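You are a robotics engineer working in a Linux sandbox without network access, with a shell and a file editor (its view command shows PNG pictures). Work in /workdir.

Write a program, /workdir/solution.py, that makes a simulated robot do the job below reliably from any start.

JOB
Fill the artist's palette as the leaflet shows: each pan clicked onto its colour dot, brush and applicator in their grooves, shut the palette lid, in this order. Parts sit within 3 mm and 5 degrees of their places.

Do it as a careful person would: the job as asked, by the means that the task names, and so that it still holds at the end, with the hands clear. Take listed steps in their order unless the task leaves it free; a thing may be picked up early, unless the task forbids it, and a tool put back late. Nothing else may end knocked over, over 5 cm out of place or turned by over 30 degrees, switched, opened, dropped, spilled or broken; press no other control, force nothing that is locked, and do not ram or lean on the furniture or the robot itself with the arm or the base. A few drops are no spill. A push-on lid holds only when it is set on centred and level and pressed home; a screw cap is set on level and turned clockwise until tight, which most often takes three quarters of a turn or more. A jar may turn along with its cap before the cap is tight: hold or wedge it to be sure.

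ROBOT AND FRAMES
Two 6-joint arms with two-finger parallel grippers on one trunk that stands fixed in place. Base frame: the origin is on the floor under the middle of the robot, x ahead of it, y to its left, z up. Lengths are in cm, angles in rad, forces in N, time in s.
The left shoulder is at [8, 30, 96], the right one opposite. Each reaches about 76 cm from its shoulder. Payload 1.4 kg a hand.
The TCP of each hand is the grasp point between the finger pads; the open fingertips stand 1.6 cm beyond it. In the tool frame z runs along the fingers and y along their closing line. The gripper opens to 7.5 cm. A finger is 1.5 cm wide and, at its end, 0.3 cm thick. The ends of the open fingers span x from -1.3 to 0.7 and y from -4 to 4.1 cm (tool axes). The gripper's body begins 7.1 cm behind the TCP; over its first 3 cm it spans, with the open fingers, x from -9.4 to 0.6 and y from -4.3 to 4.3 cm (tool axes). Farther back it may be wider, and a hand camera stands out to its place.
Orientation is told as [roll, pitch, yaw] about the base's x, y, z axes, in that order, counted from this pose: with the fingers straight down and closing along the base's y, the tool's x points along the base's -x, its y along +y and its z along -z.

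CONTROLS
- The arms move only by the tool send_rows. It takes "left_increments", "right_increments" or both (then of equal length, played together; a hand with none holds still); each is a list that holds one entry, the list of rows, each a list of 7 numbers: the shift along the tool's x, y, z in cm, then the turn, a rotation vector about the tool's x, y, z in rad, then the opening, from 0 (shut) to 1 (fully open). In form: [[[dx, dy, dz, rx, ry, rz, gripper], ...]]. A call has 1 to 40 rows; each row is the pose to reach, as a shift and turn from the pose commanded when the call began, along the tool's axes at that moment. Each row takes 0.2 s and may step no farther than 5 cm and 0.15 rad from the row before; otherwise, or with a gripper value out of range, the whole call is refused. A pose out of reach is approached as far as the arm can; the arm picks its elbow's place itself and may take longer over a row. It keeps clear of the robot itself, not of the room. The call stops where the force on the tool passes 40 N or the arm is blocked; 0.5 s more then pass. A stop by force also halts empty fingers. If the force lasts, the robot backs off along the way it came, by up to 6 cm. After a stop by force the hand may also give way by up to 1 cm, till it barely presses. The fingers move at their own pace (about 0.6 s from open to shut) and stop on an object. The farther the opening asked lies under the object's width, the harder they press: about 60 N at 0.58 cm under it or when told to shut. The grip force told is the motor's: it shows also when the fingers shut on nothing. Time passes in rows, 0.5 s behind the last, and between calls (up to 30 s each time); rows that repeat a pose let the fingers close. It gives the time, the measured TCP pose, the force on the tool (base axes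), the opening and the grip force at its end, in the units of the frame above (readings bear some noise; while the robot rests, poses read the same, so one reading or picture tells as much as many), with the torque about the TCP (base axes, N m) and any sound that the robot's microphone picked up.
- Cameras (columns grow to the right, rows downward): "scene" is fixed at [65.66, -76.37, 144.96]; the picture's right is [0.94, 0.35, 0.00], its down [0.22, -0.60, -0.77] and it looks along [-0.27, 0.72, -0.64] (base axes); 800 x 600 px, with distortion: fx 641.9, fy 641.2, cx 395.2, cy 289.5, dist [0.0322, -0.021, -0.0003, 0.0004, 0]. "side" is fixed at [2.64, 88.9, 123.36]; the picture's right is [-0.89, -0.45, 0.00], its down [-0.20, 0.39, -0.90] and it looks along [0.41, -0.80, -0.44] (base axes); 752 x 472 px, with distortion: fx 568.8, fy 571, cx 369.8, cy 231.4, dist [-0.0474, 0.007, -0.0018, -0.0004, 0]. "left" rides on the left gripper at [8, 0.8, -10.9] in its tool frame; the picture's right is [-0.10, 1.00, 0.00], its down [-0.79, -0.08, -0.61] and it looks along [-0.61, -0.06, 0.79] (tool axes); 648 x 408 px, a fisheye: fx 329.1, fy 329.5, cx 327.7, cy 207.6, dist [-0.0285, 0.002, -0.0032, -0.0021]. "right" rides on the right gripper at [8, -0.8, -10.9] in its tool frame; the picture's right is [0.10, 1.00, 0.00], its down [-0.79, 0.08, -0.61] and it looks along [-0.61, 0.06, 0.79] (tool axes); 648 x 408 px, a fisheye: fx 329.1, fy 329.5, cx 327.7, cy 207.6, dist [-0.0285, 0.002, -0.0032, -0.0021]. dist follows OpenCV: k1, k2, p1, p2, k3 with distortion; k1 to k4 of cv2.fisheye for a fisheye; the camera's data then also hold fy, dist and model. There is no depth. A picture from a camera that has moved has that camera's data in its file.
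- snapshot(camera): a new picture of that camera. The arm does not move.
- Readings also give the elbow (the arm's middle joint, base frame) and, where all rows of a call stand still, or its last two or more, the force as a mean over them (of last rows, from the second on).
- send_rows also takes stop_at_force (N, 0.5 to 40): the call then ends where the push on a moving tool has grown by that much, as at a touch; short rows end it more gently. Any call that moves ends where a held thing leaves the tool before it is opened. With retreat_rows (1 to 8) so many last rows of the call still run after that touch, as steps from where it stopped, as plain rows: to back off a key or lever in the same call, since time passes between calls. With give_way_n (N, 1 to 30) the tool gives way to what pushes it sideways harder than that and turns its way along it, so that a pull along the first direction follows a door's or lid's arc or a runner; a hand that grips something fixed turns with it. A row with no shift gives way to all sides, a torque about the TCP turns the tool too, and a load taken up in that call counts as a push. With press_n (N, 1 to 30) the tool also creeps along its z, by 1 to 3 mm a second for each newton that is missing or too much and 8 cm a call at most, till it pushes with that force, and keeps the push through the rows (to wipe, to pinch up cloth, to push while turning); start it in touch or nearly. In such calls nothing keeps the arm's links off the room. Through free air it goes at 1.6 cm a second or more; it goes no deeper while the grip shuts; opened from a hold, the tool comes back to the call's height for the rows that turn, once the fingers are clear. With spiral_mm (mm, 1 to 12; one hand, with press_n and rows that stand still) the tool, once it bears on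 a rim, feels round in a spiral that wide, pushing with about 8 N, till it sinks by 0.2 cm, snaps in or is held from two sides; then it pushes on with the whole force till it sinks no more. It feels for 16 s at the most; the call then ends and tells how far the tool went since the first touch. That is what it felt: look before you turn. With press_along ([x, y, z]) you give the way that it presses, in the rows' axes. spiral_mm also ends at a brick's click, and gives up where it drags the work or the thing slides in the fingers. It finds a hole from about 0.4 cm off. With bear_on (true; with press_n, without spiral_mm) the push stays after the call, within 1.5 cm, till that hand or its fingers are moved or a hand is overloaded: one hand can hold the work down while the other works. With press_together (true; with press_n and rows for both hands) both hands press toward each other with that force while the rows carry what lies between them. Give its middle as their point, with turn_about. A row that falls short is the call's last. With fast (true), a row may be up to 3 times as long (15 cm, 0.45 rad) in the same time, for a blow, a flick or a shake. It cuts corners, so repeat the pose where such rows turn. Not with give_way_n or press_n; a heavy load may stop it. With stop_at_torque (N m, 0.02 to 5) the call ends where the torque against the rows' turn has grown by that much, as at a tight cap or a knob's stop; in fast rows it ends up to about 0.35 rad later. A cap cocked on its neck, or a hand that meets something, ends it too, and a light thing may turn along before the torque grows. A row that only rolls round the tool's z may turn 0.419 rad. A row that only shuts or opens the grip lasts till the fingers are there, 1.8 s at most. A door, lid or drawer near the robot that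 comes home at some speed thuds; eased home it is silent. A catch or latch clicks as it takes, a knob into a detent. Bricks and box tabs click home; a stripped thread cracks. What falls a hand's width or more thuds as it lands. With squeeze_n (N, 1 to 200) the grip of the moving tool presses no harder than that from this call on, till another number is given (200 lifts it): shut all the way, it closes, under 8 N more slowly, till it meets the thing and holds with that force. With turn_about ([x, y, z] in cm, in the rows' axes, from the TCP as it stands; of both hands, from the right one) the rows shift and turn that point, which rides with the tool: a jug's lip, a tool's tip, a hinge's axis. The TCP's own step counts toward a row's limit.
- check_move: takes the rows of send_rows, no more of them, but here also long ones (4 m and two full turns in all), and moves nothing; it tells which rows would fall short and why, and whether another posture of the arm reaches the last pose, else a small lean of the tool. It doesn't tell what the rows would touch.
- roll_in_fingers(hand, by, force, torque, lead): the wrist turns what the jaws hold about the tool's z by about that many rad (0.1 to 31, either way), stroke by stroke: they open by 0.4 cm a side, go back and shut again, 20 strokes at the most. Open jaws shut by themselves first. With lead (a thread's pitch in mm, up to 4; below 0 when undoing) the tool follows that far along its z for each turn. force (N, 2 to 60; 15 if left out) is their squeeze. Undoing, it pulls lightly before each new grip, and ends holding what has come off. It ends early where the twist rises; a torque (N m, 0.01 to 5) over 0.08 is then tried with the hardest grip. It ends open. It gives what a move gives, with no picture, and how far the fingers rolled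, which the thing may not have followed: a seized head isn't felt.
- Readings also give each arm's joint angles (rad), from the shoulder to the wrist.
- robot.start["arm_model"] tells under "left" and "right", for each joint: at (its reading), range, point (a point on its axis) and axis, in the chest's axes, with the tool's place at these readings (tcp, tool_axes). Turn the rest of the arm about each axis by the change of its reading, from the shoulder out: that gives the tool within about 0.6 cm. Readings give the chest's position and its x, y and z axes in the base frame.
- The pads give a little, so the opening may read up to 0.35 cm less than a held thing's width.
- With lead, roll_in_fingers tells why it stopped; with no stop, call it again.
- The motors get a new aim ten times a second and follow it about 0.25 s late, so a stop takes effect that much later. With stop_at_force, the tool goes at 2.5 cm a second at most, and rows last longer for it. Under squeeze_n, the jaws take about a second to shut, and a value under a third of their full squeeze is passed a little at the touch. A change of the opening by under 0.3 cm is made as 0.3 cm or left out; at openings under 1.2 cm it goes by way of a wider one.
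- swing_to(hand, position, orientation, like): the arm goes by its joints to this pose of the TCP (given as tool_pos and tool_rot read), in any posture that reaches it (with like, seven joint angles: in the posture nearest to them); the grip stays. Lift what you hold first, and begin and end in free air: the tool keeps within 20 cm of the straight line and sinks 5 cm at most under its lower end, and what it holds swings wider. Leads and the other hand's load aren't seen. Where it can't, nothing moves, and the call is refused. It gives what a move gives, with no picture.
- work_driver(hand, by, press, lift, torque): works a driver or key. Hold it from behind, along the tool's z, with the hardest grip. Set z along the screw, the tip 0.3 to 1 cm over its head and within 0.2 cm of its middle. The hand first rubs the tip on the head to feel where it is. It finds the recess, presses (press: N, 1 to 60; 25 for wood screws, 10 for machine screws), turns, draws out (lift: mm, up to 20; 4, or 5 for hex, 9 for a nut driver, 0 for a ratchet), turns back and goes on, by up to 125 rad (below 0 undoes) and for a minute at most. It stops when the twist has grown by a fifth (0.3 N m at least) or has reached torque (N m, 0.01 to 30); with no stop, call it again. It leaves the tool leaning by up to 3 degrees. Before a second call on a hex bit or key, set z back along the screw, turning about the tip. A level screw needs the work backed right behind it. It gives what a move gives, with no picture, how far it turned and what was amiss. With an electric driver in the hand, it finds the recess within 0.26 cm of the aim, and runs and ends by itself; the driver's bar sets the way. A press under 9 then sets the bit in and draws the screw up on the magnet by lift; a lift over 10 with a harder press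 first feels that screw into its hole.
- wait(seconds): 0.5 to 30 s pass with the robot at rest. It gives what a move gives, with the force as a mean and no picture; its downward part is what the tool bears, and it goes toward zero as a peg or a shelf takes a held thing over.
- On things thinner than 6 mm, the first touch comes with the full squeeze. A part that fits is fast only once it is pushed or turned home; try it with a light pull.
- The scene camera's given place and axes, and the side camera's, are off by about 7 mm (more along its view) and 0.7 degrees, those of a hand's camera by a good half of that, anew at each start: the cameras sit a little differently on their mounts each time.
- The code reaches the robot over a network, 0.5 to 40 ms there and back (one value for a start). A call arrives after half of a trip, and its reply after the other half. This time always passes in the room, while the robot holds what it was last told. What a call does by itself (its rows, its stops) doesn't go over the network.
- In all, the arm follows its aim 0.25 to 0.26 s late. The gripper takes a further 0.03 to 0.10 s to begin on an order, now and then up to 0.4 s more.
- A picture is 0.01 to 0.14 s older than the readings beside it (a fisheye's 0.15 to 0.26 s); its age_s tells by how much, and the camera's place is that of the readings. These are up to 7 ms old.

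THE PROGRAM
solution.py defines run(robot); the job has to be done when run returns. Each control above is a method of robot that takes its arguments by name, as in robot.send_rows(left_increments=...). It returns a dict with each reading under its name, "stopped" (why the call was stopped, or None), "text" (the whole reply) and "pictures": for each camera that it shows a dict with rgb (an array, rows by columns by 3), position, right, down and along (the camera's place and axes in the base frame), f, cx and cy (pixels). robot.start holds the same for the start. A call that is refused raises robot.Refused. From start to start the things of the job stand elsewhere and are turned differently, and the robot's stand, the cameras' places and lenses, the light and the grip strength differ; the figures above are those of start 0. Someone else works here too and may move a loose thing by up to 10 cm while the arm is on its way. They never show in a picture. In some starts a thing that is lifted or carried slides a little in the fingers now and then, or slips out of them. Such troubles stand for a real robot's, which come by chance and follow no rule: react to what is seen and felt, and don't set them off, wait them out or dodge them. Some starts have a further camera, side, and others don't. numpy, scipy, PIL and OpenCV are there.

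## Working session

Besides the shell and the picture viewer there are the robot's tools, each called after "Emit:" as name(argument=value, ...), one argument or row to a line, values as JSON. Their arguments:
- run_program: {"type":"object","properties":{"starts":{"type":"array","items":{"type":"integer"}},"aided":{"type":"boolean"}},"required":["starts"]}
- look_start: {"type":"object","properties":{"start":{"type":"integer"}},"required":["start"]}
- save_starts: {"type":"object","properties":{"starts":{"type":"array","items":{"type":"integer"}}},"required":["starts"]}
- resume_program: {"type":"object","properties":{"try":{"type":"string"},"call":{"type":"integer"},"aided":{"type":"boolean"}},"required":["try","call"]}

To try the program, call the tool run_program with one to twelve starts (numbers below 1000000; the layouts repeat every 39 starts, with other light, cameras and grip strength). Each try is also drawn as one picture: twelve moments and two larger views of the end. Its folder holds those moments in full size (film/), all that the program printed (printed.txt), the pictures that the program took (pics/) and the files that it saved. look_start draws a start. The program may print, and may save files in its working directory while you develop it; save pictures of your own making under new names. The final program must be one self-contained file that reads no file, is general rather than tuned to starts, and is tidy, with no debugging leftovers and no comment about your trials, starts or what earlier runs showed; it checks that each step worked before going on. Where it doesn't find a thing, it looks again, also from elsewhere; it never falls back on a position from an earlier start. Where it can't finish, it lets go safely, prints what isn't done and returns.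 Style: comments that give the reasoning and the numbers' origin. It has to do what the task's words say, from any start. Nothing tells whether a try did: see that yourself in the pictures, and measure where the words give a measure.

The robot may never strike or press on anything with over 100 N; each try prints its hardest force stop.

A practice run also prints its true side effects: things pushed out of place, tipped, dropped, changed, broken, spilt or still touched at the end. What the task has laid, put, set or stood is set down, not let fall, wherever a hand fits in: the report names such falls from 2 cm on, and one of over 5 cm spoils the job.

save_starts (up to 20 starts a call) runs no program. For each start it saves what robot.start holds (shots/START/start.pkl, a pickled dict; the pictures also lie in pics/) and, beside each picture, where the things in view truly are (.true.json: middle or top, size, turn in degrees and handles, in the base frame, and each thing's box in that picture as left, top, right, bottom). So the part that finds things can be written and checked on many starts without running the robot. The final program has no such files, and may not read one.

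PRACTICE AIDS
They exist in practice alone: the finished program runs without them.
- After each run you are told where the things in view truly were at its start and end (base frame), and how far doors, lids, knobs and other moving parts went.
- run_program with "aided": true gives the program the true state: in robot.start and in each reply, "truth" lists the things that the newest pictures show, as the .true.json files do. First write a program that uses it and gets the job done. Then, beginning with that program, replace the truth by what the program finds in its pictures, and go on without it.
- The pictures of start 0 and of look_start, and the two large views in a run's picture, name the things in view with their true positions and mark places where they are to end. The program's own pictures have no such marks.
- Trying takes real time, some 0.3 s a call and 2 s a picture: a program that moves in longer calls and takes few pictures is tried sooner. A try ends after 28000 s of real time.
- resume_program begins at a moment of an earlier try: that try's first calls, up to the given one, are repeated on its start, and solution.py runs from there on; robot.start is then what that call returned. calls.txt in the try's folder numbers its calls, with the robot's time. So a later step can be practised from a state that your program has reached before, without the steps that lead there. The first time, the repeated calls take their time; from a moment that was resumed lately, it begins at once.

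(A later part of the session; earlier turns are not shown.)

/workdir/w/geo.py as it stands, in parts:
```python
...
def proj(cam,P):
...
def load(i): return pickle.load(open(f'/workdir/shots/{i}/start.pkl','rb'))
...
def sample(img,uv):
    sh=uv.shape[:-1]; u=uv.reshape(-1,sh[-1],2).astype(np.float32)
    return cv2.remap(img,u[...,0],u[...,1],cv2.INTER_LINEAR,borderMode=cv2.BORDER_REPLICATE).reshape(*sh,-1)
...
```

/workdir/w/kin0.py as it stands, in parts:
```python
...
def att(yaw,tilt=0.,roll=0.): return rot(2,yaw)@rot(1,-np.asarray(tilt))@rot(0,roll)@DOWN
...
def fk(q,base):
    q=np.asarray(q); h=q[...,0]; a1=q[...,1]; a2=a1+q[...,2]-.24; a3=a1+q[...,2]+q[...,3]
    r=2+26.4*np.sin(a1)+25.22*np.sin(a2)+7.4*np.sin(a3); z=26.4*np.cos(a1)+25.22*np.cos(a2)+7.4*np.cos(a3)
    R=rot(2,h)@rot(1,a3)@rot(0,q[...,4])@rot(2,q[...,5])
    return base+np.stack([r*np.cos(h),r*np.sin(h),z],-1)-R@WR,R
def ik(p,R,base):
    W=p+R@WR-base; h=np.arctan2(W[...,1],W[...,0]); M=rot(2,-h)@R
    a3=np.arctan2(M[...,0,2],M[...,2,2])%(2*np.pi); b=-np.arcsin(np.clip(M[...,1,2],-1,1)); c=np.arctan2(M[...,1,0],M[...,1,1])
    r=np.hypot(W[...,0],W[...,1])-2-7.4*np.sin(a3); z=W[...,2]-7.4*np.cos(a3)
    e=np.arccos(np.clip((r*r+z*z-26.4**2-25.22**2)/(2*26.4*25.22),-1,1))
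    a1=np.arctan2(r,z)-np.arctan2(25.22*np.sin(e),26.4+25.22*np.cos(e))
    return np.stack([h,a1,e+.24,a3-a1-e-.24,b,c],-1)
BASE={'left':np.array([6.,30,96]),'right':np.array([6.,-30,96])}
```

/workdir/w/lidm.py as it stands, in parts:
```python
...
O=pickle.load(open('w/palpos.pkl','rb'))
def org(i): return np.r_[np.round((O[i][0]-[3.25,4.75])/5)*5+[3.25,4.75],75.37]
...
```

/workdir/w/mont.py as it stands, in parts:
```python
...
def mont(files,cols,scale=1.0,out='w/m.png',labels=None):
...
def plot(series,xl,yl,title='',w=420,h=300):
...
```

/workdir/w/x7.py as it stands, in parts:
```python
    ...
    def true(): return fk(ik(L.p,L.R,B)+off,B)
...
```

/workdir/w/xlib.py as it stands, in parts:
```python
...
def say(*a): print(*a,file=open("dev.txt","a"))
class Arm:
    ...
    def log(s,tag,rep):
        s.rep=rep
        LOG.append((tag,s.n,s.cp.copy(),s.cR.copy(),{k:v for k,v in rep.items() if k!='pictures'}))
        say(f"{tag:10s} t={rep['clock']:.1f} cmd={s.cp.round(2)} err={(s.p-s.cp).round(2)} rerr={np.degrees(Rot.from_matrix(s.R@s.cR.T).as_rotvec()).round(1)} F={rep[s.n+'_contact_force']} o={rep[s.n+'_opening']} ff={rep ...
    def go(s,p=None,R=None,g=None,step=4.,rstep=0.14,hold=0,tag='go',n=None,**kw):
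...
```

View /workdir/runs/008_start9/film.png

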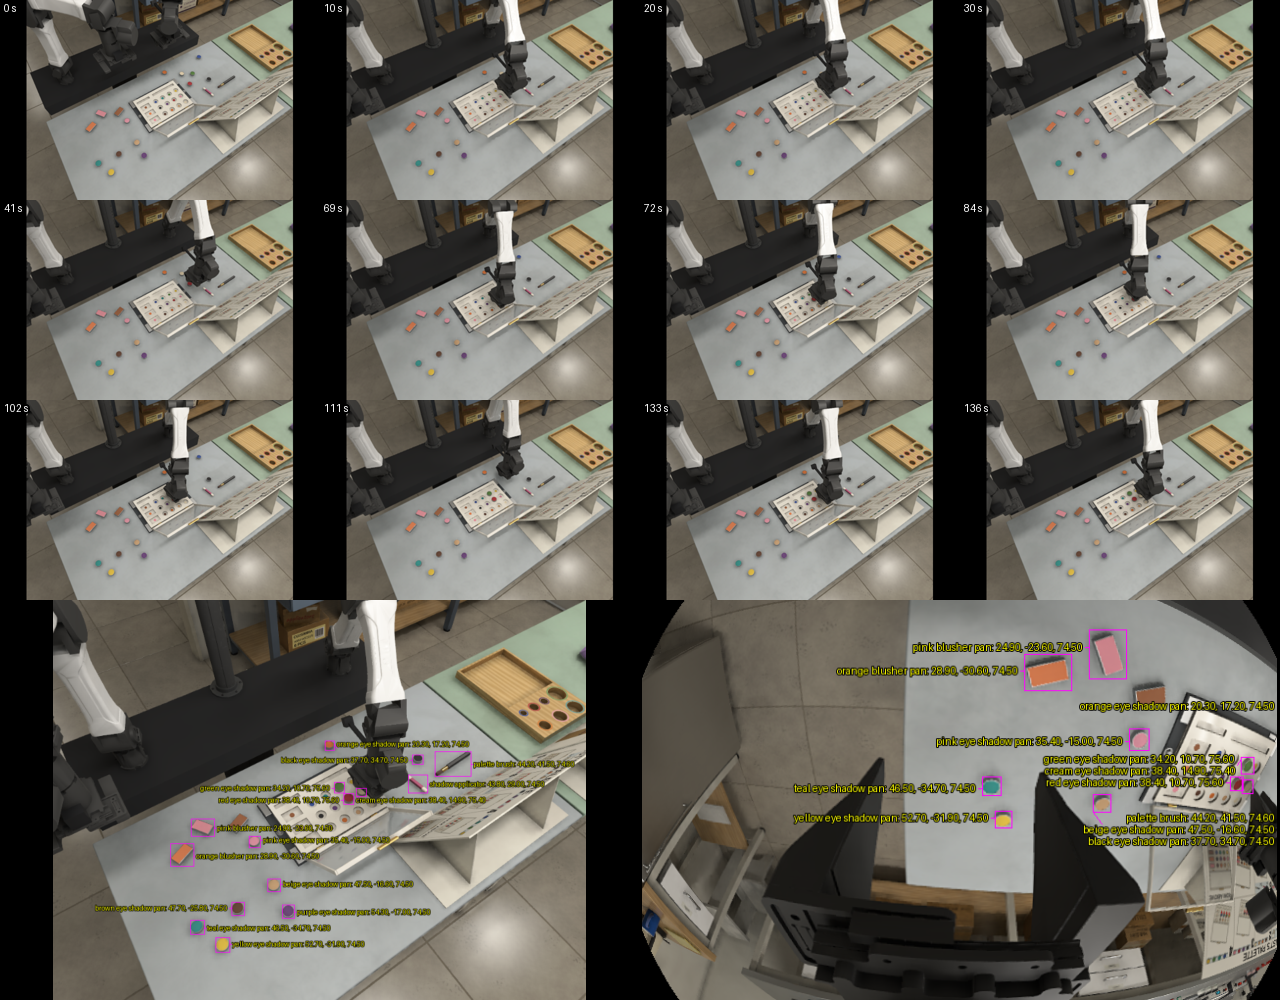

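Emit:
resume_program(
  try="008_start9",
  call=115,
  aided=true,
)

```text
start 9: the program ran to its end; ended at 167 s after 58 calls; force stops 0; side effects: none; picture: runs/009_start9/film.png
truly, at the start (base frame, cm): palette brush middle [44.2, 41.5, 74.6], turned -87.0 degrees; shadow applicator middle [43.8, 29.0, 74.5], turned 8.0 degrees; cream eye shadow pan middle [26.3, 24.7, 74.5], turned -86.0 degrees; beige eye shadow pan middle [47.5, -16.6, 74.5], turned -114.0 degrees; orange eye shadow pan middle [20.3, 17.2, 74.5], turned -58.0 degrees; brown eye shadow pan middle [47.7, -25.8, 74.5], turned 41.0 degrees; pink eye shadow pan middle [35.4, -15.0, 74.5], turned 91.0 degrees; red eye shadow pan middle [34.4, 24.0, 74.5], turned 73.0 degrees; purple eye shadow pan middle [54.3, -17.0, 74.5], turned -99.0 degrees; black eye shadow pan middle [37.7, 34.7, 74.5], turned 146.0 degrees; yellow eye shadow pan middle [52.7, -31.9, 74.5], turned -19.0 degrees; green eye shadow pan middle [29.5, 29.8, 74.5], turned 16.0 degrees; teal eye shadow pan middle [46.5, -34.7, 74.5], turned -127.0 degrees; blue eye shadow pan middle [21.6, 41.1, 74.5], turned -132.0 degrees; pink blusher pan middle [24.9, -23.6, 74.5], turned 34.0 degrees; orange blusher pan middle [28.9, -30.6, 74.5], turned 114.0 degrees
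truly, at the end (base frame, cm): palette brush middle [44.2, 41.5, 74.6], turned -87.0 degrees; shadow applicator middle [43.8, 29.0, 74.5], turned 8.0 degrees; cream eye shadow pan middle [38.4, 14.8, 75.4], turned -85.0 degrees; beige eye shadow pan middle [47.5, -16.6, 74.5], turned -114.0 degrees; orange eye shadow pan middle [20.3, 17.2, 74.5], turned -58.0 degrees; brown eye shadow pan middle [47.7, -25.8, 74.5], turned 41.0 degrees; pink eye shadow pan middle [35.4, -15.0, 74.5], turned 91.0 degrees; red eye shadow pan middle [38.4, 10.7, 75.5], turned 77.0 degrees; purple eye shadow pan middle [54.3, -17.0, 74.5], turned -99.0 degrees; black eye shadow pan middle [37.7, 34.7, 74.5], turned 146.0 degrees; yellow eye shadow pan middle [52.7, -31.9, 74.5], turned -19.0 degrees; green eye shadow pan middle [34.2, 10.7, 75.5], turned 12.0 degrees; teal eye shadow pan middle [46.5, -34.7, 74.5], turned -127.0 degrees; blue eye shadow pan middle [21.6, 41.1, 74.5], turned -132.0 degrees; pink blusher pan middle [24.9, -23.6, 74.5], turned 34.0 degrees; orange blusher pan middle [28.9, -30.6, 74.5], turned 114.0 degrees
```

```bash
cd /workdir; cat runs/009_start9/dev.txt | sed 's/stop=None pics=\[\]//' | cut -c1-220; python -c "
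import sys; sys.path.insert(0,'w')
from mont import *
import glob
f=sorted(glob.glob('runs/009_start9/pics/*_left.png'))[-3:]
ims=[cv2.imread(x)[20:230,200:480] for x in f]
mont(ims,3,2.2,labels=[x[-12:] for x in f])
"
```

```text
go         t=137.4 cmd=[38.33  9.99 81.55] err=[0.25 0.02 0.22] rerr=[ 0.2 -0.9 -0. ] F=[1.5, 0.3, -0.5] o=2.18 ff=0.0 
go         t=138.3 cmd=[38.36  9.98 78.79] err=[0.28 0.12 0.46] rerr=[ 0.3 -0.7  0.4] F=[3.3, -1.2, -0.3] o=0.0 ff=34.9 
push       t=139.0 cmd=[38.37  9.97 78.1 ] err=[0.19 0.09 0.47] rerr=[ 0.4 -0.7  0.3] F=[-2.5, 1.2, 0.9] o=0.0 ff=35.3 
    true [38.59 10.79 77.98]
[('cream ', [38.4, 14.9, 75.4], 0, [74.9, 76.0]), ('red ey', [38.4, 10.7, 75.6], 0, [75.0, 76.1]), ('green ', [34.2, 10.7, 75.6], 0, [75.0, 76.1])]
push       t=139.8 cmd=[38.39  9.96 77.11] err=[0.32 0.12 0.77] rerr=[ 0.3 -0.7  0.4] F=[2.1, -0.9, 2.4] o=0.0 ff=35.3 
    true [38.73 10.81 77.28]
push       t=140.5 cmd=[38.4   9.96 76.12] err=[0.26 0.07 1.68] rerr=[ 0.3 -0.7  0.4] F=[-0.4, 0.2, 6.0] o=0.0 ff=35.5 
    true [38.68 10.76 77.2 ]
[('cream ', [38.4, 14.9, 75.4], 0, [74.9, 76.0]), ('red ey', [38.4, 10.7, 75.6], 0, [75.0, 76.1]), ('green ', [34.2, 10.7, 75.6], 0, [75.0, 76.1])]
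push       t=141.3 cmd=[38.41  9.95 75.14] err=[0.25 0.09 2.56] rerr=[ 0.3 -0.7  0.4] F=[-1.9, 1.4, 11.6] o=0.0 ff=35.1 
    true [38.68 10.77 77.1 ]
push       t=142.0 cmd=[38.43  9.94 74.15] err=[0.23 0.06 3.4 ] rerr=[ 0.1 -0.6  0.2] F=[-2.7, 1.1, 15.1] o=0.0 ff=35.2 
HEARD snap
    true [38.68 10.74 76.94]
[('cream ', [38.4, 14.9, 75.4], 0, [74.9, 76.0]), ('red ey', [38.4, 10.7, 75.5], 0, [74.9, 76.0]), ('green ', [34.2, 10.7, 75.6], 0, [75.0, 76.1])]
push       t=142.7 cmd=[38.44  9.93 73.16] err=[0.2  0.06 4.31] rerr=[-0.1 -0.4  0.1] F=[-3.9, 4.2, 18.9] o=0.0 ff=34.5 
    true [38.66 10.73 76.86]
push       t=143.5 cmd=[38.46  9.92 72.18] err=[0.17 0.02 5.2 ] rerr=[-0.2  0.2  0.1] F=[-3.2, 2.1, 23.6] o=0.0 ff=35.4 
    true [38.64 10.68 76.77]
[('cream ', [38.4, 14.8, 75.4], 0, [74.9, 76.0]), ('red ey', [38.4, 10.7, 75.5], 1, [74.9, 76.0]), ('green ', [34.2, 10.7, 75.6], 0, [75.0, 76.1])]
push       t=144.2 cmd=[38.48  9.91 71.19] err=[0.17 0.02 6.11] rerr=[-0.4  0.8  0. ] F=[-4.4, 5.3, 29.5] o=0.0 ff=35.0 
    true [38.66 10.67 76.69]
push       t=144.9 cmd=[38.5   9.91 70.2 ] err=[0.05 0.07 6.78] rerr=[-0.3  1.6  0. ] F=[-5.3, 3.2, 32.1] o=0.0 ff=35.1 
    true [38.55 10.72 76.37]
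[('cream ', [38.4, 14.8, 75.4], 0, [74.9, 76.0]), ('red ey', [38.4, 10.7, 75.5], 1, [74.9, 76.0]), ('green ', [34.2, 10.7, 75.6], 0, [75.0, 76.1])]
go         t=146.7 cmd=[38.33  9.99 81.55] err=[-0.09  0.09  0.02] rerr=[0.2 0.2 0.1] F=[-0.2, 0.7, -2.9] o=0.0 ff=35.3 
[('cream ', [38.4, 14.8, 75.4], 0, [74.9, 76.0]), ('red ey', [38.4, 10.7, 75.5], 0, [74.9, 76.0]), ('green ', [34.2, 10.7, 75.6], 0, [75.0, 76.1])]
go         t=147.7 cmd=[34.06 10.04 81.47] err=[0.08 0.08 0.18] rerr=[ 0.5 -0.1  0.3] F=[2.6, -0.6, 0.1] o=0.0 ff=35.3 
go         t=148.4 cmd=[34.09 10.02 78.71] err=[ 0.15 -0.    0.56] rerr=[ 0.  -0.8  0.2] F=[0.7, -0.3, 0.9] o=0.0 ff=34.8 
push       t=149.1 cmd=[34.1  10.02 78.02] err=[0.14 0.04 0.55] rerr=[ 0.1 -0.7  0.3] F=[0.8, 0.1, 1.4] o=0.0 ff=35.1 
    true [34.35 10.74 78.06]
[('cream ', [38.4, 14.8, 75.4], 0, [74.9, 76.0]), ('red ey', [38.4, 10.7, 75.5], 0, [74.9, 76.0]), ('green ', [34.2, 10.7, 75.6], 0, [75.0, 76.1])]
push       t=149.8 cmd=[34.11 10.01 77.04] err=[0.15 0.03 0.82] rerr=[ 0.1 -0.7  0.3] F=[0.2, 0.7, 5.3] o=0.0 ff=35.1 
    true [34.36 10.73 77.33]
push       t=150.6 cmd=[34.12 10.   76.05] err=[0.18 0.06 1.73] rerr=[ 0.1 -0.7  0.3] F=[-1.3, 0.5, 8.5] o=0.0 ff=35.1 
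    true [34.4  10.75 77.25]
[('cream ', [38.4, 14.8, 75.4], 0, [74.9, 76.0]), ('red ey', [38.4, 10.7, 75.5], 0, [74.9, 76.0]), ('green ', [34.2, 10.7, 75.6], 0, [75.0, 76.1])]
push       t=151.3 cmd=[34.14  9.99 75.07] err=[0.13 0.01 2.61] rerr=[ 0.1 -0.5  0.4] F=[-2.2, 2.1, 13.1] o=0.0 ff=34.5 
    true [34.37 10.69 77.15]
push       t=152.0 cmd=[34.15  9.98 74.09] err=[0.17 0.06 3.45] rerr=[ 0.1 -0.2  0.3] F=[-2.8, 2.4, 18.6] o=0.0 ff=34.6 
HEARD snap
    true [34.41 10.73 77.01]
[('cream ', [38.4, 14.8, 75.4], 0, [74.9, 76.0]), ('red ey', [38.4, 10.7, 75.5], 0, [74.9, 76.0]), ('green ', [34.2, 10.7, 75.5], 0, [74.9, 76.0])]
push       t=152.8 cmd=[34.17  9.97 73.1 ] err=[0.13 0.01 4.38] rerr=[0.1 0.2 0.1] F=[-3.5, 2.8, 23.7] o=0.0 ff=35.7 
    true [34.39 10.67 76.95]
push       t=153.5 cmd=[34.18  9.97 72.12] err=[0.13 0.   5.27] rerr=[-0.3  0.8  0.1] F=[-3.7, 4.7, 30.0] o=0.0 ff=35.3 
    true [34.4  10.66 76.85]
[('cream ', [38.4, 14.8, 75.4], 0, [74.9, 76.0]), ('red ey', [38.4, 10.7, 75.5], 0, [74.9, 76.0]), ('green ', [34.2, 10.7, 75.5], 0, [74.9, 76.0])]
push       t=154.3 cmd=[34.2   9.96 71.14] err=[-0.04  0.1   5.85] rerr=[-0.1  1.7  0. ] F=[-3.0, 4.5, 32.8] o=0.0 ff=34.9 
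    true [34.24 10.75 76.45]
push       t=155.0 cmd=[34.22  9.94 70.15] err=[-0.03  0.11  6.79] rerr=[0.2 2.2 0.1] F=[-3.1, 4.2, 37.0] o=0.0 ff=34.8 
    true [34.26 10.75 76.41]
[('cream ', [38.4, 14.8, 75.4], 0, [74.9, 76.0]), ('red ey', [38.4, 10.7, 75.5], 0, [74.9, 76.0]), ('green ', [34.2, 10.7, 75.5], 0, [74.9, 76.0])]
go         t=156.7 cmd=[34.06 10.04 81.47] err=[-0.1   0.12  0.04] rerr=[0.3 0.2 0.1] F=[0.5, -0.9, -1.4] o=0.0 ff=35.1 
[('cream ', [38.4, 14.8, 75.4], 0, [74.9, 76.0]), ('red ey', [38.4, 10.7, 75.5], 0, [74.9, 76.0]), ('green ', [34.2, 10.7, 75.5], 0, [74.9, 76.0])]
go         t=157.7 cmd=[38.36 14.21 81.49] err=[-0.03  0.1   0.6 ] rerr=[ 0.3 -0.6  0.4] F=[-4.1, 0.6, -1.4] o=0.0 ff=35.2 
go         t=158.4 cmd=[38.39 14.19 78.73] err=[ 0.19 -0.02  0.75] rerr=[ 0.3 -0.6  0.4] F=[0.7, -0.2, 1.4] o=0.0 ff=35.6 
push       t=159.1 cmd=[38.4  14.19 78.04] err=[ 0.28 -0.02  0.71] rerr=[ 0.2 -0.6  0.4] F=[-0.5, 0.4, 0.6] o=0.0 ff=35.4 
    true [38.68 14.88 78.21]
[('cream ', [38.4, 14.8, 75.4], 0, [74.9, 76.0]), ('red ey', [38.4, 10.7, 75.5], 0, [74.9, 76.0]), ('green ', [34.2, 10.7, 75.5], 0, [74.9, 76.0])]
push       t=159.8 cmd=[38.42 14.18 77.05] err=[ 0.35 -0.03  0.71] rerr=[ 0.3 -0.7  0.4] F=[-0.3, 1.1, 2.5] o=0.0 ff=35.1 
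    true [38.76 14.87 77.21]
push       t=160.6 cmd=[38.43 14.18 76.07] err=[ 0.37 -0.03  1.55] rerr=[ 0.2 -0.8  0.4] F=[-0.5, 0.3, 5.6] o=0.0 ff=35.4 
    true [38.79 14.87 77.06]
[('cream ', [38.4, 14.8, 75.4], 0, [74.9, 76.0]), ('red ey', [38.4, 10.7, 75.5], 0, [74.9, 76.0]), ('green ', [34.2, 10.7, 75.5], 0, [74.9, 76.0])]
push       t=161.3 cmd=[38.44 14.17 75.08] err=[0.39 0.04 2.46] rerr=[ 0.1 -0.7  0.4] F=[-5.8, 0.8, 11.5] o=0.0 ff=34.9 
    true [38.82 14.93 76.98]
push       t=162.0 cmd=[38.46 14.16 74.1 ] err=[ 0.35 -0.01  3.4 ] rerr=[ 0.1 -0.6  0.3] F=[-3.6, 1.9, 15.2] o=0.0 ff=35.4 
    true [38.8  14.87 76.94]
[('cream ', [38.4, 14.8, 75.4], 0, [74.9, 76.0]), ('red ey', [38.4, 10.7, 75.5], 0, [74.9, 76.0]), ('green ', [34.2, 10.7, 75.5], 0, [74.9, 76.0])]
push       t=162.8 cmd=[38.48 14.16 73.11] err=[0.34 0.02 4.29] rerr=[-0.1 -0.3  0.2] F=[-4.6, 2.0, 20.6] o=0.0 ff=35.5 
    true [38.8  14.9  76.84]
push       t=163.5 cmd=[38.49 14.15 72.13] err=[ 0.34 -0.02  5.18] rerr=[0.  0.3 0.2] F=[-4.0, 1.9, 24.5] o=0.0 ff=35.1 
    true [38.81 14.85 76.75]
[('cream ', [38.4, 14.8, 75.4], 0, [74.9, 76.0]), ('red ey', [38.4, 10.7, 75.5], 0, [74.9, 76.0]), ('green ', [34.2, 10.7, 75.5], 0, [74.9, 76.0])]
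push       t=164.3 cmd=[38.51 14.14 71.14] err=[ 0.33 -0.04  6.11] rerr=[-0.1  0.6  0.1] F=[-4.1, 3.1, 30.1] o=0.0 ff=34.6 
    true [38.82 14.82 76.69]
push       t=165.0 cmd=[38.53 14.13 70.16] err=[0.13 0.01 6.7 ] rerr=[-0.1  1.3  0.1] F=[-5.3, 2.6, 32.8] o=0.0 ff=35.2 
    true [38.63 14.86 76.3 ]
[('cream ', [38.4, 14.8, 75.4], 0, [74.9, 76.0]), ('red ey', [38.4, 10.7, 75.5], 0, [74.9, 76.0]), ('green ', [34.2, 10.7, 75.5], 0, [74.9, 76.0])]
go         t=166.7 cmd=[38.36 14.21 81.49] err=[-0.13  0.03 -0.  ] rerr=[0.2 0.3 0.1] F=[0.8, -0.6, -1.4] o=0.0 ff=34.6 
[('cream ', [38.4, 14.8, 75.4], 0, [74.9, 76.0]), ('red ey', [38.4, 10.7, 75.5], 0, [74.9, 76.0]), ('green ', [34.2, 10.7, 75.5], 0, [74.9, 76.0])]
```

View /workdir/w/m.png

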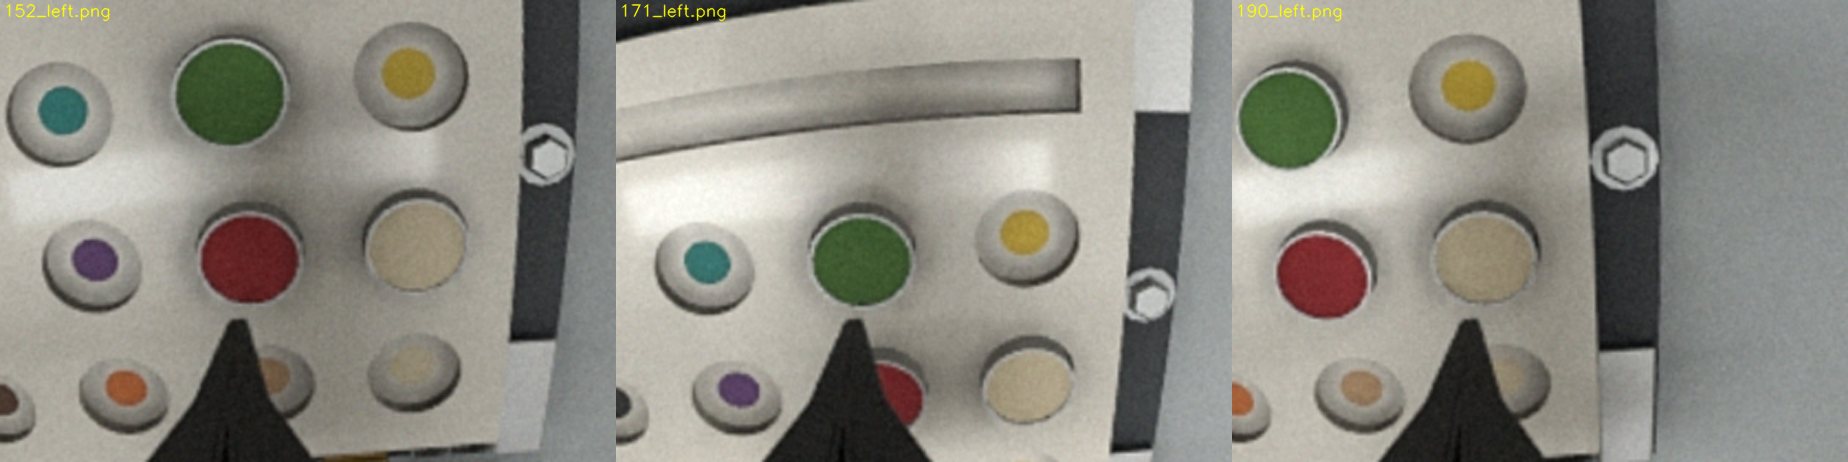

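```bash
cd /workdir; cat > w/far.py <<'E'
import sys; sys.path.insert(0,'w')
from lidm import *
T=pickle.load(open('w/T.pkl','rb'))
for i in range(39):
    o=org(i); out=[]
    for k,t in T[i].items():
        c=np.array(t['centre'][:2]); r=min(np.hypot(c[0]-6,c[1]-30),np.hypot(c[0]-6,c[1]+30)); d=c-o[:2]
        hard=(d[0]>7.5 and -27<d[1]<5)
        if r>58 or hard or (d[0]>9.5 and d[1]>0) or r<17: out.append(f"{k.split()[0]}{'B' if 'blush' in k else ''}({d[0]:.1f},{d[1]:.1f})r{r:.0f}{'*' if hard else ''}")
    print(i,o[:2],' '.join(out))
E
python w/far.py
```

```text
0 [43.25 14.75] cream(11.5,7.1)r49 teal(25.2,-29.4)r64
1 [48.25 14.75] orangeB(19.0,-29.4)r63
2 [53.25  4.75] beige(14.2,-22.9)r63* brown(17.2,-38.1)r64
3 [38.25 24.75] pink(21.2,-29.1)r59
4 [43.25  9.75] brown(15.4,-26.6)r54*
5 [53.25 24.75] beige(14.0,-29.4)r66 brown(13.0,-45.4)r61 red(11.3,13.0)r59
6 [53.25 14.75] brown(17.2,-30.6)r66 purple(14.2,-38.1)r62 black(11.3,-2.8)r61* green(12.0,13.9)r59
7 [53.25 14.75] yellow(13.5,-25.2)r64* green(11.0,11.9)r58
8 [48.25 14.75] green(10.6,11.1)r53 pinkB(18.0,-30.4)r62
9 [38.25 14.75] 
10 [43.25  9.75] purple(22.8,-26.1)r62* green(17.5,-5.5)r60*
11 [53.25 24.75] brown(18.3,-51.2)r66 red(12.0,6.9)r59 blue(16.3,-6.4)r65* pinkB(13.0,-25.9)r67*
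12 [53.25 19.75] beige(14.8,-25.9)r67* green(10.6,7.4)r58
13 [38.25  4.75] pink(-16.9,-40.8)r16
14 [53.25 19.75] purple(10.8,-33.1)r60
15 [53.25  9.75] 
16 [48.25 24.75] palette(9.4,32.0)r58 brown(23.3,-46.9)r66 purple(15.6,-48.5)r58 yellow(16.5,-37.9)r61
17 [43.25 24.75] cream(12.5,13.4)r50
18 [43.25 19.75] beige(21.2,-25.1)r63* orangeB(27.5,-25.9)r69*
19 [53.25 14.75] shadow(11.5,9.6)r59 yellow(18.0,-29.6)r67 blue(10.8,20.1)r58
20 [53.25  9.75] purple(21.5,-29.4)r70 yellow(14.2,-38.4)r62
21 [43.25 14.75] cream(12.4,25.1)r51 brown(19.4,-22.6)r61* yellow(15.5,-15.1)r60*
22 [48.25 14.75] black(10.4,8.2)r53 orangeB(15.6,-20.6)r63*
23 [43.25 24.75] beige(23.3,-31.9)r65 teal(14.8,-27.4)r59 orangeB(21.7,-22.1)r65*
24 [43.25 19.75] pink(15.1,-22.6)r59* red(11.2,23.8)r50 purple(26.3,-23.8)r69*
25 [38.25  4.75] 
26 [53.25 14.75] pink(16.8,-50.2)r64 purple(21.0,-22.6)r72* yellow(19.2,-14.3)r73* teal(14.5,-32.9)r63
27 [48.25 24.75] purple(20.0,-15.8)r66*
28 [53.25 14.75] orange(10.1,25.1)r58 yellow(13.5,-23.9)r64* orangeB(18.0,-34.8)r66
29 [53.25 14.75] orange(10.5,11.6)r58 pinkB(21.0,-25.9)r71* orangeB(20.2,-32.9)r69
30 [43.25 14.75] 
31 [43.25 19.75] shadow(9.9,16.1)r47 purple(25.2,-35.2)r64
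32 [43.25  9.75] brown(13.9,-23.8)r54*
33 [48.25 14.75] beige(16.5,-29.8)r61 pinkB(20.3,-43.4)r63
34 [43.25 19.75] pink(23.2,-40.9)r61 purple(20.1,-15.4)r63* black(9.9,9.6)r47
35 [43.25  9.75] 
36 [53.25  9.75] beige(17.0,-32.9)r65 purple(13.0,-21.4)r63*
37 [48.25  9.75] purple(12.8,-23.9)r57*
38 [43.25 14.75] 
```

```bash
cd /workdir; python -c "
import sys; sys.path.insert(0,'w')
from mont import *
a=cv2.imread('runs/008_start9/pics/099_left.png'); b=cv2.imread('runs/008_start9/pics/073_left.png')
g=lambda x:(255*(x/255.)**.7).astype(np.uint8)
mont([g(a[0:300,130:530]),g(b[0:300,130:530])],2,2.4)
"; cat w/calA.py | head -60
```

```text
import sys; sys.path.insert(0,'w')
from geo import *; from pal import template,DOT,COL; from lidm import org; from kin0 import *; from xlib import rpy2R
T=pickle.load(open('w/T.pkl','rb'))
def M(c): return np.stack([c['right'],c['down'],c['along']],1)
def setpose(c,p,R):
    c=dict(c); c['position']=p; c['right'],c['down'],c['along']=R.T; return c
def mountof(n):
    s=1 if n=='left' else -1
    p=np.array([8.01,.8*s,-10.97]); a=-p/np.linalg.norm(p)+0; a=np.array([-.61,-.06*s,.79]); a/=np.linalg.norm(a); r=np.array([-.097*s,.995,0]); r-=a*(a@r); r/=np.linalg.norm(r)
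    return p,np.stack([r,np.cross(a,r),a],1)
def data(run,n):
    L=pickle.load(open(run+'/log.pkl','rb')); out=[]
    for a,b in zip(L[:-1],L[1:]):
        if b[0]=='snap' and b[1]==n:
            r=a[4]; c=ortho(b[4]['pictures'][n]); out.append(dict(c=c,r=r,p=np.array(r[n+'_tool_pos']),R=rpy2R(r[n+'_tool_rot']),cp=a[2],cR=a[3]))
    return out
def measure(c,o,pans,rng):
    obs=[]; D=np.c_[DOT,np.full(15,-.45)]+o; img=c['rgb'].astype(np.float32)
    for t,Ps,r in(('d',D,.645),('p',pans,1.2)):
        for k,P in enumerate(Ps):
            u=proj(c,P); v=P-c['position']
            if not(15<u[0]<633 and 15<u[1]<393) or np.hypot(u[0]-328,u[1]-208)>310 or -v[2]/np.linalg.norm(v)<(.6 if t=='d' else .45): continue
            if rng>0:
                g=np.arange(-rng-1.4*r,rng+1.4*r,.15); X,Y=np.meshgrid(g,g,indexing='ij'); S=sample(img,proj(c,P+np.stack([X,Y,0*X],-1)))
                f=np.log(S+12); e=np.log(COL[k]+12); d=f-e; m=d.mean(-1,keepdims=True); sc=np.exp(-((d-m)**2).sum(-1)/.06-m[...,0]**2/.5)
                w=int(1.4*r/.15); x=np.arange(-w,w+1)*.15; K=np.hypot(*np.meshgrid(x,x)); K=(K<r*.9)/(K<r*.9).sum()-(K>r*1.1)/(K>r*1.1).sum()
                m=cv2.matchTemplate(sc.astype(np.float32),K.astype(np.float32),cv2.TM_CCORR); i,j=np.unravel_index(m.argmax(),m.shape)
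                if m.max()<.25: continue
                P=P+[g[i+w],g[j+w],0]
            b=blob(c,P,r)
            if b and b[2]<(.03 if t=='d' else .07) and abs(b[1]/r-1)<(.2 if rng>1 else .08) and np.linalg.norm(b[0]-P)<.4: obs.append((t,Ps[k],proj(c,b[0])))
    return obs
if __name__=='__main__':
  res={}
  for st in (0,9,22):
    o=org(st); pans=np.array([T[st][k+' eye shadow pan']['centre'][:2]+[75.1] for k in 'cream beige orange brown pink red purple black yellow green teal blue'.split()])
    for n in('left','right'):
        Ds=data(f'runs/005_start{st}',n)
        for d in Ds:
            c=d['c']
            for rng in (2.5,.6,0):
                obs=measure(c,o,pans,rng)
                if len(obs)<3: break
                P=np.array([b[1] for b in obs]); U=np.array([b[2] for b in obs]); W=np.array([.12 if b[0]=='d' else .7 for b in obs])[:,None]
                f=least_squares(lambda x:np.r_[((proj(moved(d['c'],x),P)-U)/W).ravel(),x[:3]/1.,x[3:]/.05],np.zeros(6),loss='soft_l1' if rng else 'cauchy',f_scale=3)
                c=moved(d['c'],f.x)
            d['obs']=obs
            if len(obs)>=3:
                d['x']=f.x; d['cov']=np.linalg.inv(f.jac.T@f.jac); e=np.abs(f.fun[:-6]).reshape(-1,2).max(1); d['obs']=[b for b,q in zip(obs,e) if q<5]
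            d['c']={k:v for k,v in d['c'].items() if k!='rgb'}
        print(st,n,[len(d['obs']) for d in Ds])
        res[st,n]=Ds
  pickle.dump(res,open('w/calA.pkl','wb'))
```

View /workdir/w/m.png

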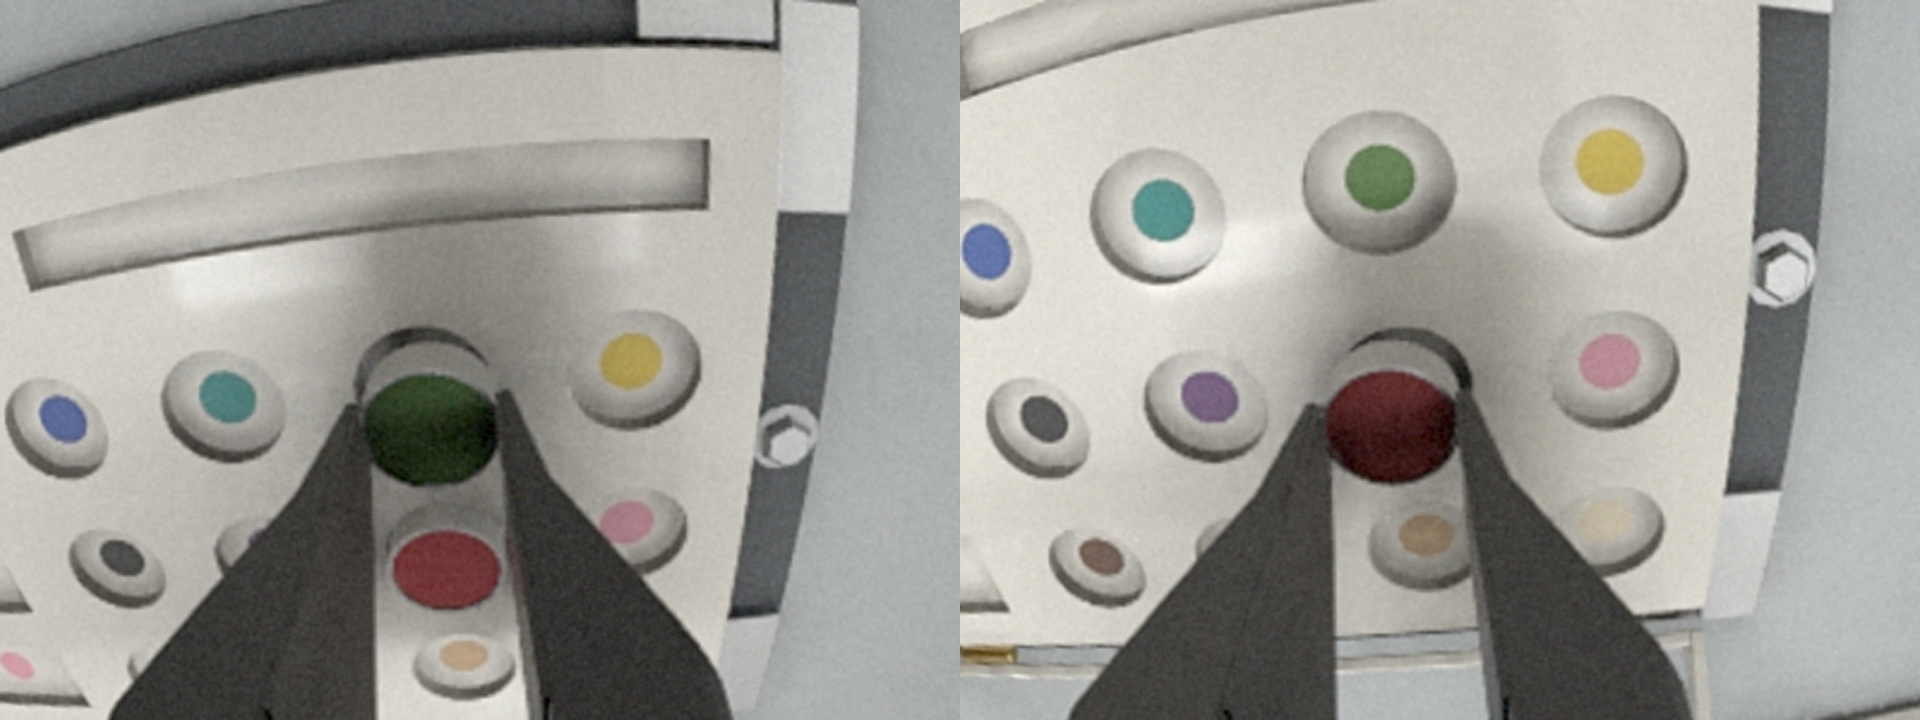

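```bash
cd /workdir; cat > w/x8.py <<'E'
def run(robot):
    B=BASE['left']; L=Arm(robot,'left'); rng=np.random.default_rng(0)
    def rows(ps,R,hold):
        rr=[[*map(float,L.cR.T@(p-L.cp)),0,0,0,.5] for p in ps]; rr+=[rr[-1]]*hold
        rep=robot.send_rows(left_increments=[rr]); L.cp=ps[-1].copy(); L.rep=rep; return L.p-L.cp
    for P,R in (([38,15,84],att(0.)),([57,20,84],att(-.2,.45))):
        P=np.array(P,float); L.go(P+[0,0,2],R,g=.5)
        for name,v,n in (('diag slow',[0,.8,1.2],6),('diag fast',[0,.8,1.2],2),('vert slow',[0,0,1.2],6),('dither',None,0)):
            E=[];D=[];W=[]
            for k in range(8):
                T=P+np.r_[rng.uniform(-.2,.2,2),0]
                if v is None:
                    q=ik(T,R,B); ps=[]; rr=[]
                    for i,a in enumerate(np.linspace(1,0,12)):
                        p2,R2=fk(q+np.radians([.6,.8,-.8,.8,.7,.7])*a*(-1)**i,B)
                        rr+=[[*map(float,L.cR.T@(p2-L.cp)),*map(float,Rot.from_matrix(L.cR.T@R2).as_rotvec()),.5]]*2
                    L.rep=robot.send_rows(left_increments=[rr]); L.cp=T.copy(); e=L.p-T
                else:
                    v=np.array(v); e=rows([T+v]*3+[T+v*(1-i/n) for i in range(1,n+1)],R,2)
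                E.append(e); L.rep=robot.wait(seconds=.5); W.append(L.p-L.cp-e)
                D.append(rows([T-[0,0,.2*i] for i in (1,2,3)],R,2)-e)
            say(name,'err mean',np.mean(E,0).round(2),'sd',np.std(E,0).round(3),'| wait rms',np.sqrt(np.mean(np.square(W),0)).round(3),'| descent mean',np.mean(D,0).round(2),'sd',np.std(D,0).round(3))
E
cat w/xlib.py w/kin0.py w/x8.py > solution.py
```

```text
(no output)
```

Emit:
run_program(
  starts=[9],
)

```text
start 9: the program ran to its end; ended at 367 s after 194 calls; force stops 0; side effects: pal lid is still touched; picture: runs/010_start9/film.png
truly, at the start (base frame, cm): palette brush middle [44.2, 41.5, 74.6], turned -87.0 degrees; shadow applicator middle [43.8, 29.0, 74.5], turned 8.0 degrees; cream eye shadow pan middle [26.3, 24.7, 74.5], turned -86.0 degrees; beige eye shadow pan middle [47.5, -16.6, 74.5], turned -114.0 degrees; orange eye shadow pan middle [20.3, 17.2, 74.5], turned -58.0 degrees; brown eye shadow pan middle [47.7, -25.8, 74.5], turned 41.0 degrees; pink eye shadow pan middle [35.4, -15.0, 74.5], turned 91.0 degrees; red eye shadow pan middle [34.4, 24.0, 74.5], turned 73.0 degrees; purple eye shadow pan middle [54.3, -17.0, 74.5], turned -99.0 degrees; black eye shadow pan middle [37.7, 34.7, 74.5], turned 146.0 degrees; yellow eye shadow pan middle [52.7, -31.9, 74.5], turned -19.0 degrees; green eye shadow pan middle [29.5, 29.8, 74.5], turned 16.0 degrees; teal eye shadow pan middle [46.5, -34.7, 74.5], turned -127.0 degrees; blue eye shadow pan middle [21.6, 41.1, 74.5], turned -132.0 degrees; pink blusher pan middle [24.9, -23.6, 74.5], turned 34.0 degrees; orange blusher pan middle [28.9, -30.6, 74.5], turned 114.0 degrees
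truly, at the end (base frame, cm): palette brush middle [44.2, 41.5, 74.6], turned -87.0 degrees; shadow applicator middle [43.8, 29.0, 74.5], turned 8.0 degrees; cream eye shadow pan middle [26.3, 24.7, 74.5], turned -86.0 degrees; beige eye shadow pan middle [47.5, -16.6, 74.5], turned -114.0 degrees; orange eye shadow pan middle [20.3, 17.2, 74.5], turned -58.0 degrees; brown eye shadow pan middle [47.7, -25.8, 74.5], turned 41.0 degrees; pink eye shadow pan middle [35.4, -15.0, 74.5], turned 91.0 degrees; red eye shadow pan middle [34.4, 24.0, 74.5], turned 73.0 degrees; purple eye shadow pan middle [54.3, -17.0, 74.5], turned -99.0 degrees; black eye shadow pan middle [37.7, 34.7, 74.5], turned 146.0 degrees; yellow eye shadow pan middle [52.7, -31.9, 74.5], turned -19.0 degrees; green eye shadow pan middle [29.5, 29.8, 74.5], turned 16.0 degrees; teal eye shadow pan middle [46.5, -34.7, 74.5], turned -127.0 degrees; blue eye shadow pan middle [21.6, 41.1, 74.5], turned -132.0 degrees; pink blusher pan middle [24.9, -23.6, 74.5], turned 34.0 degrees; orange blusher pan middle [28.9, -30.6, 74.5], turned 114.0 degrees
```

```bash
cd /workdir; cat runs/010_start9/dev.txt | grep -v ^go
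```

```text
diag slow err mean [0.02 0.12 0.18] sd [0.038 0.024 0.048] | wait rms [0.005 0.004 0.006] | descent mean [ 0.09 -0.1   0.1 ] sd [0.065 0.038 0.062]
diag fast err mean [-0.01  0.16  0.25] sd [0.072 0.046 0.041] | wait rms [0.005 0.008 0.006] | descent mean [ 0.09 -0.11  0.01] sd [0.125 0.035 0.069]
vert slow err mean [ 0.05 -0.01  0.23] sd [0.044 0.046 0.061] | wait rms [0.006 0.005 0.007] | descent mean [ 0.01 -0.02  0.04] sd [0.031 0.047 0.057]
dither err mean [-0.08  0.02 -0.08] sd [0.034 0.024 0.049] | wait rms [0.005 0.    0.   ] | descent mean [ 0.13 -0.06  0.34] sd [0.033 0.035 0.062]
diag slow err mean [-1.13 -1.04  0.18] sd [0.133 0.112 0.102] | wait rms [0.005 0.    0.005] | descent mean [ 0.08 -0.01  0.47] sd [0.054 0.016 0.061]
diag fast err mean [-0.76 -1.09  0.35] sd [0.171 0.05  0.082] | wait rms [0.006 0.    0.006] | descent mean [ 0.2  -0.01  0.34] sd [0.024 0.016 0.035]
vert slow err mean [-0.25 -1.04  0.37] sd [0.152 0.115 0.118] | wait rms [0.004 0.006 0.004] | descent mean [0.1 0.  0.4] sd [0.072 0.011 0.097]
dither err mean [-0.15 -0.89  0.26] sd [0.081 0.069 0.078] | wait rms [0.    0.004 0.   ] | descent mean [ 0.09 -0.    0.43] sd [0.04  0.013 0.052]
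```

```bash
cd /workdir; cat w/lidm.py | head -12; cat > w/colst.py <<'E'
import sys; sys.path.insert(0,'w')
from lidm import *; from pal import COL; from mont import *
np.set_printoptions(linewidth=200,suppress=True,precision=2)
T=pickle.load(open('w/T.pkl','rb'))
N=[k+' eye shadow pan' for k in 'cream beige orange brown pink red purple black yellow green teal blue'.split()]+['pink blusher pan','orange blusher pan']
D={k:[] for k in N}; W=[]
a=np.linspace(0,6.28,24,endpoint=False); ring=np.c_[np.cos(a),np.sin(a),0*a]
for i in range(39):
    o=org(i)
    for n,c in O[i][1].items():
        img=c['rgb'].astype(np.float32); tb=[]
        tj={t['name'] for t in json.load(open(f'shots/{i}/pics/000_{n}.true.json'))['things'] if 'box' in t}
        for k in N:
            if k not in T[i] or k not in tj: continue
            P=np.array(T[i][k]['centre'][:2]+[75.1]); S=sample(img,proj(c,P+np.r_[ring*.3,ring*.6])); t=sample(img,proj(c,P-[0,0,1.1]+ring*3.3))
            if S.std(0).max()<9 and np.median(t)>50: D[k].append((np.median(S,0),np.median(t,0),i,n)); tb.append(np.median(t,0))
        w=np.median(sample(img,proj(c,o+np.array([[x,y,0] for x in(-6.3,-2.1,2.1) for y in(2,-2.1,-6.3,-10.5,-15)]))),0)
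        W.append(np.r_[np.median(tb,0),w])
W=np.array(W); print('table pct\n',np.percentile(W[:,:3],[0,10,50,90,100],axis=0)); print('table log R/G,B/G',np.percentile(np.log(W[:,[0,2]]/W[:,1:2]),[0,10,50,90,100],axis=0).T); print('white/table\n',np.percentile(W[:,3:]/W[:,:3],[10,50,90],axis=0))
ser=[];ser2=[]
for k in N:
    r=np.array([d[0]/d[1] for d in D[k]]); l=np.log(r+.08); m=l.mean(1); u=l[:,0]-l[:,1]; v=l[:,1]-l[:,2]; sd=lambda x:np.diff(np.percentile(x,[10,90]))[0]/2.56
    print(k[:14].ljust(14),len(r),np.median(r,0),'Y %.2f+-%.2f u %.2f+-%.2f v %.2f+-%.2f'%(np.median(m),sd(m),np.median(u),sd(u),np.median(v),sd(v))); ser.append((u,v)); ser2.append((u,m))
mont([plot(ser,(-1.5,1.6),(-1,1.3),'uv',700,500),plot(ser2,(-1.5,1.6),(-1.5,.8),'uY',700,500)],2)
E
python w/colst.py
```

```text
import sys; sys.path.insert(0,'w')
from geo import *; from mont import *
O=pickle.load(open('w/palpos.pkl','rb'))
def org(i): return np.r_[np.round((O[i][0]-[3.25,4.75])/5)*5+[3.25,4.75],75.37]
def draw(c,lines,k=3,box=None):
    im=cv2.resize(c['rgb'][...,::-1],None,fx=k,fy=k,interpolation=cv2.INTER_CUBIC)
    allp=[]
    for L in lines:
        L=np.array(L,float); P=np.concatenate([np.linspace(a,b,8) for a,b in zip(L[:-1],L[1:])]); u=(proj(c,P)+.5)*k-.5; allp.append(u)
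        cv2.polylines(im,[(u*16).astype(np.int32)],False,(0,0,255),1,cv2.LINE_AA,4)
    u=np.concatenate(allp); a=np.maximum(u.min(0)-40,0).astype(int); b=(u.max(0)+40).astype(int)
    return im[a[1]:b[1],a[0]:b[0]]
table pct
 [[121.6  126.14 122.29]
 [142.34 142.07 134.94]
 [156.89 160.59 157.7 ]
 [189.03 187.48 180.96]
 [209.66 211.73 211.94]]
table log R/G,B/G [[-0.06 -0.05 -0.01  0.02  0.06]
 [-0.11 -0.06 -0.02  0.03  0.07]]
white/table
 [[1.33 1.3  1.24]
 [1.41 1.36 1.29]
 [1.47 1.4  1.34]]
cream eye shad 76 [1.34 1.23 1.06] Y 0.25+-0.03 u 0.08+-0.02 v 0.14+-0.01
beige eye shad 75 [1.18 0.96 0.75] Y 0.03+-0.03 u 0.20+-0.03 v 0.24+-0.04
orange eye sha 76 [1.2  0.68 0.39] Y -0.26+-0.04 u 0.53+-0.03 v 0.50+-0.04
brown eye shad 75 [0.6  0.44 0.37] Y -0.61+-0.04 u 0.28+-0.05 v 0.15+-0.03
pink eye shado 70 [1.3  0.89 0.98] Y 0.12+-0.03 u 0.36+-0.05 v -0.09+-0.01
red eye shadow 76 [0.97 0.36 0.38] Y -0.51+-0.03 u 0.87+-0.05 v -0.04+-0.01
purple eye sha 73 [0.66 0.46 0.72] Y -0.37+-0.03 u 0.33+-0.06 v -0.41+-0.07
black eye shad 77 [0.34 0.32 0.31] Y -0.91+-0.03 u 0.04+-0.01 v 0.01+-0.01
yellow eye sha 68 [1.31 1.11 0.46] Y -0.03+-0.05 u 0.16+-0.02 v 0.78+-0.14
green eye shad 75 [0.56 0.75 0.42] Y -0.44+-0.03 u -0.27+-0.01 v 0.50+-0.03
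teal eye shado 75 [0.39 0.82 0.79] Y -0.32+-0.04 u -0.67+-0.12 v 0.03+-0.01
blue eye shado 75 [0.41 0.52 0.87] Y -0.43+-0.03 u -0.20+-0.01 v -0.48+-0.01
pink blusher p 78 [1.42 0.95 1.01] Y 0.17+-0.03 u 0.38+-0.05 v -0.05+-0.01
orange blusher 77 [1.4  0.85 0.58] Y -0.04+-0.04 u 0.47+-0.05 v 0.35+-0.04
```

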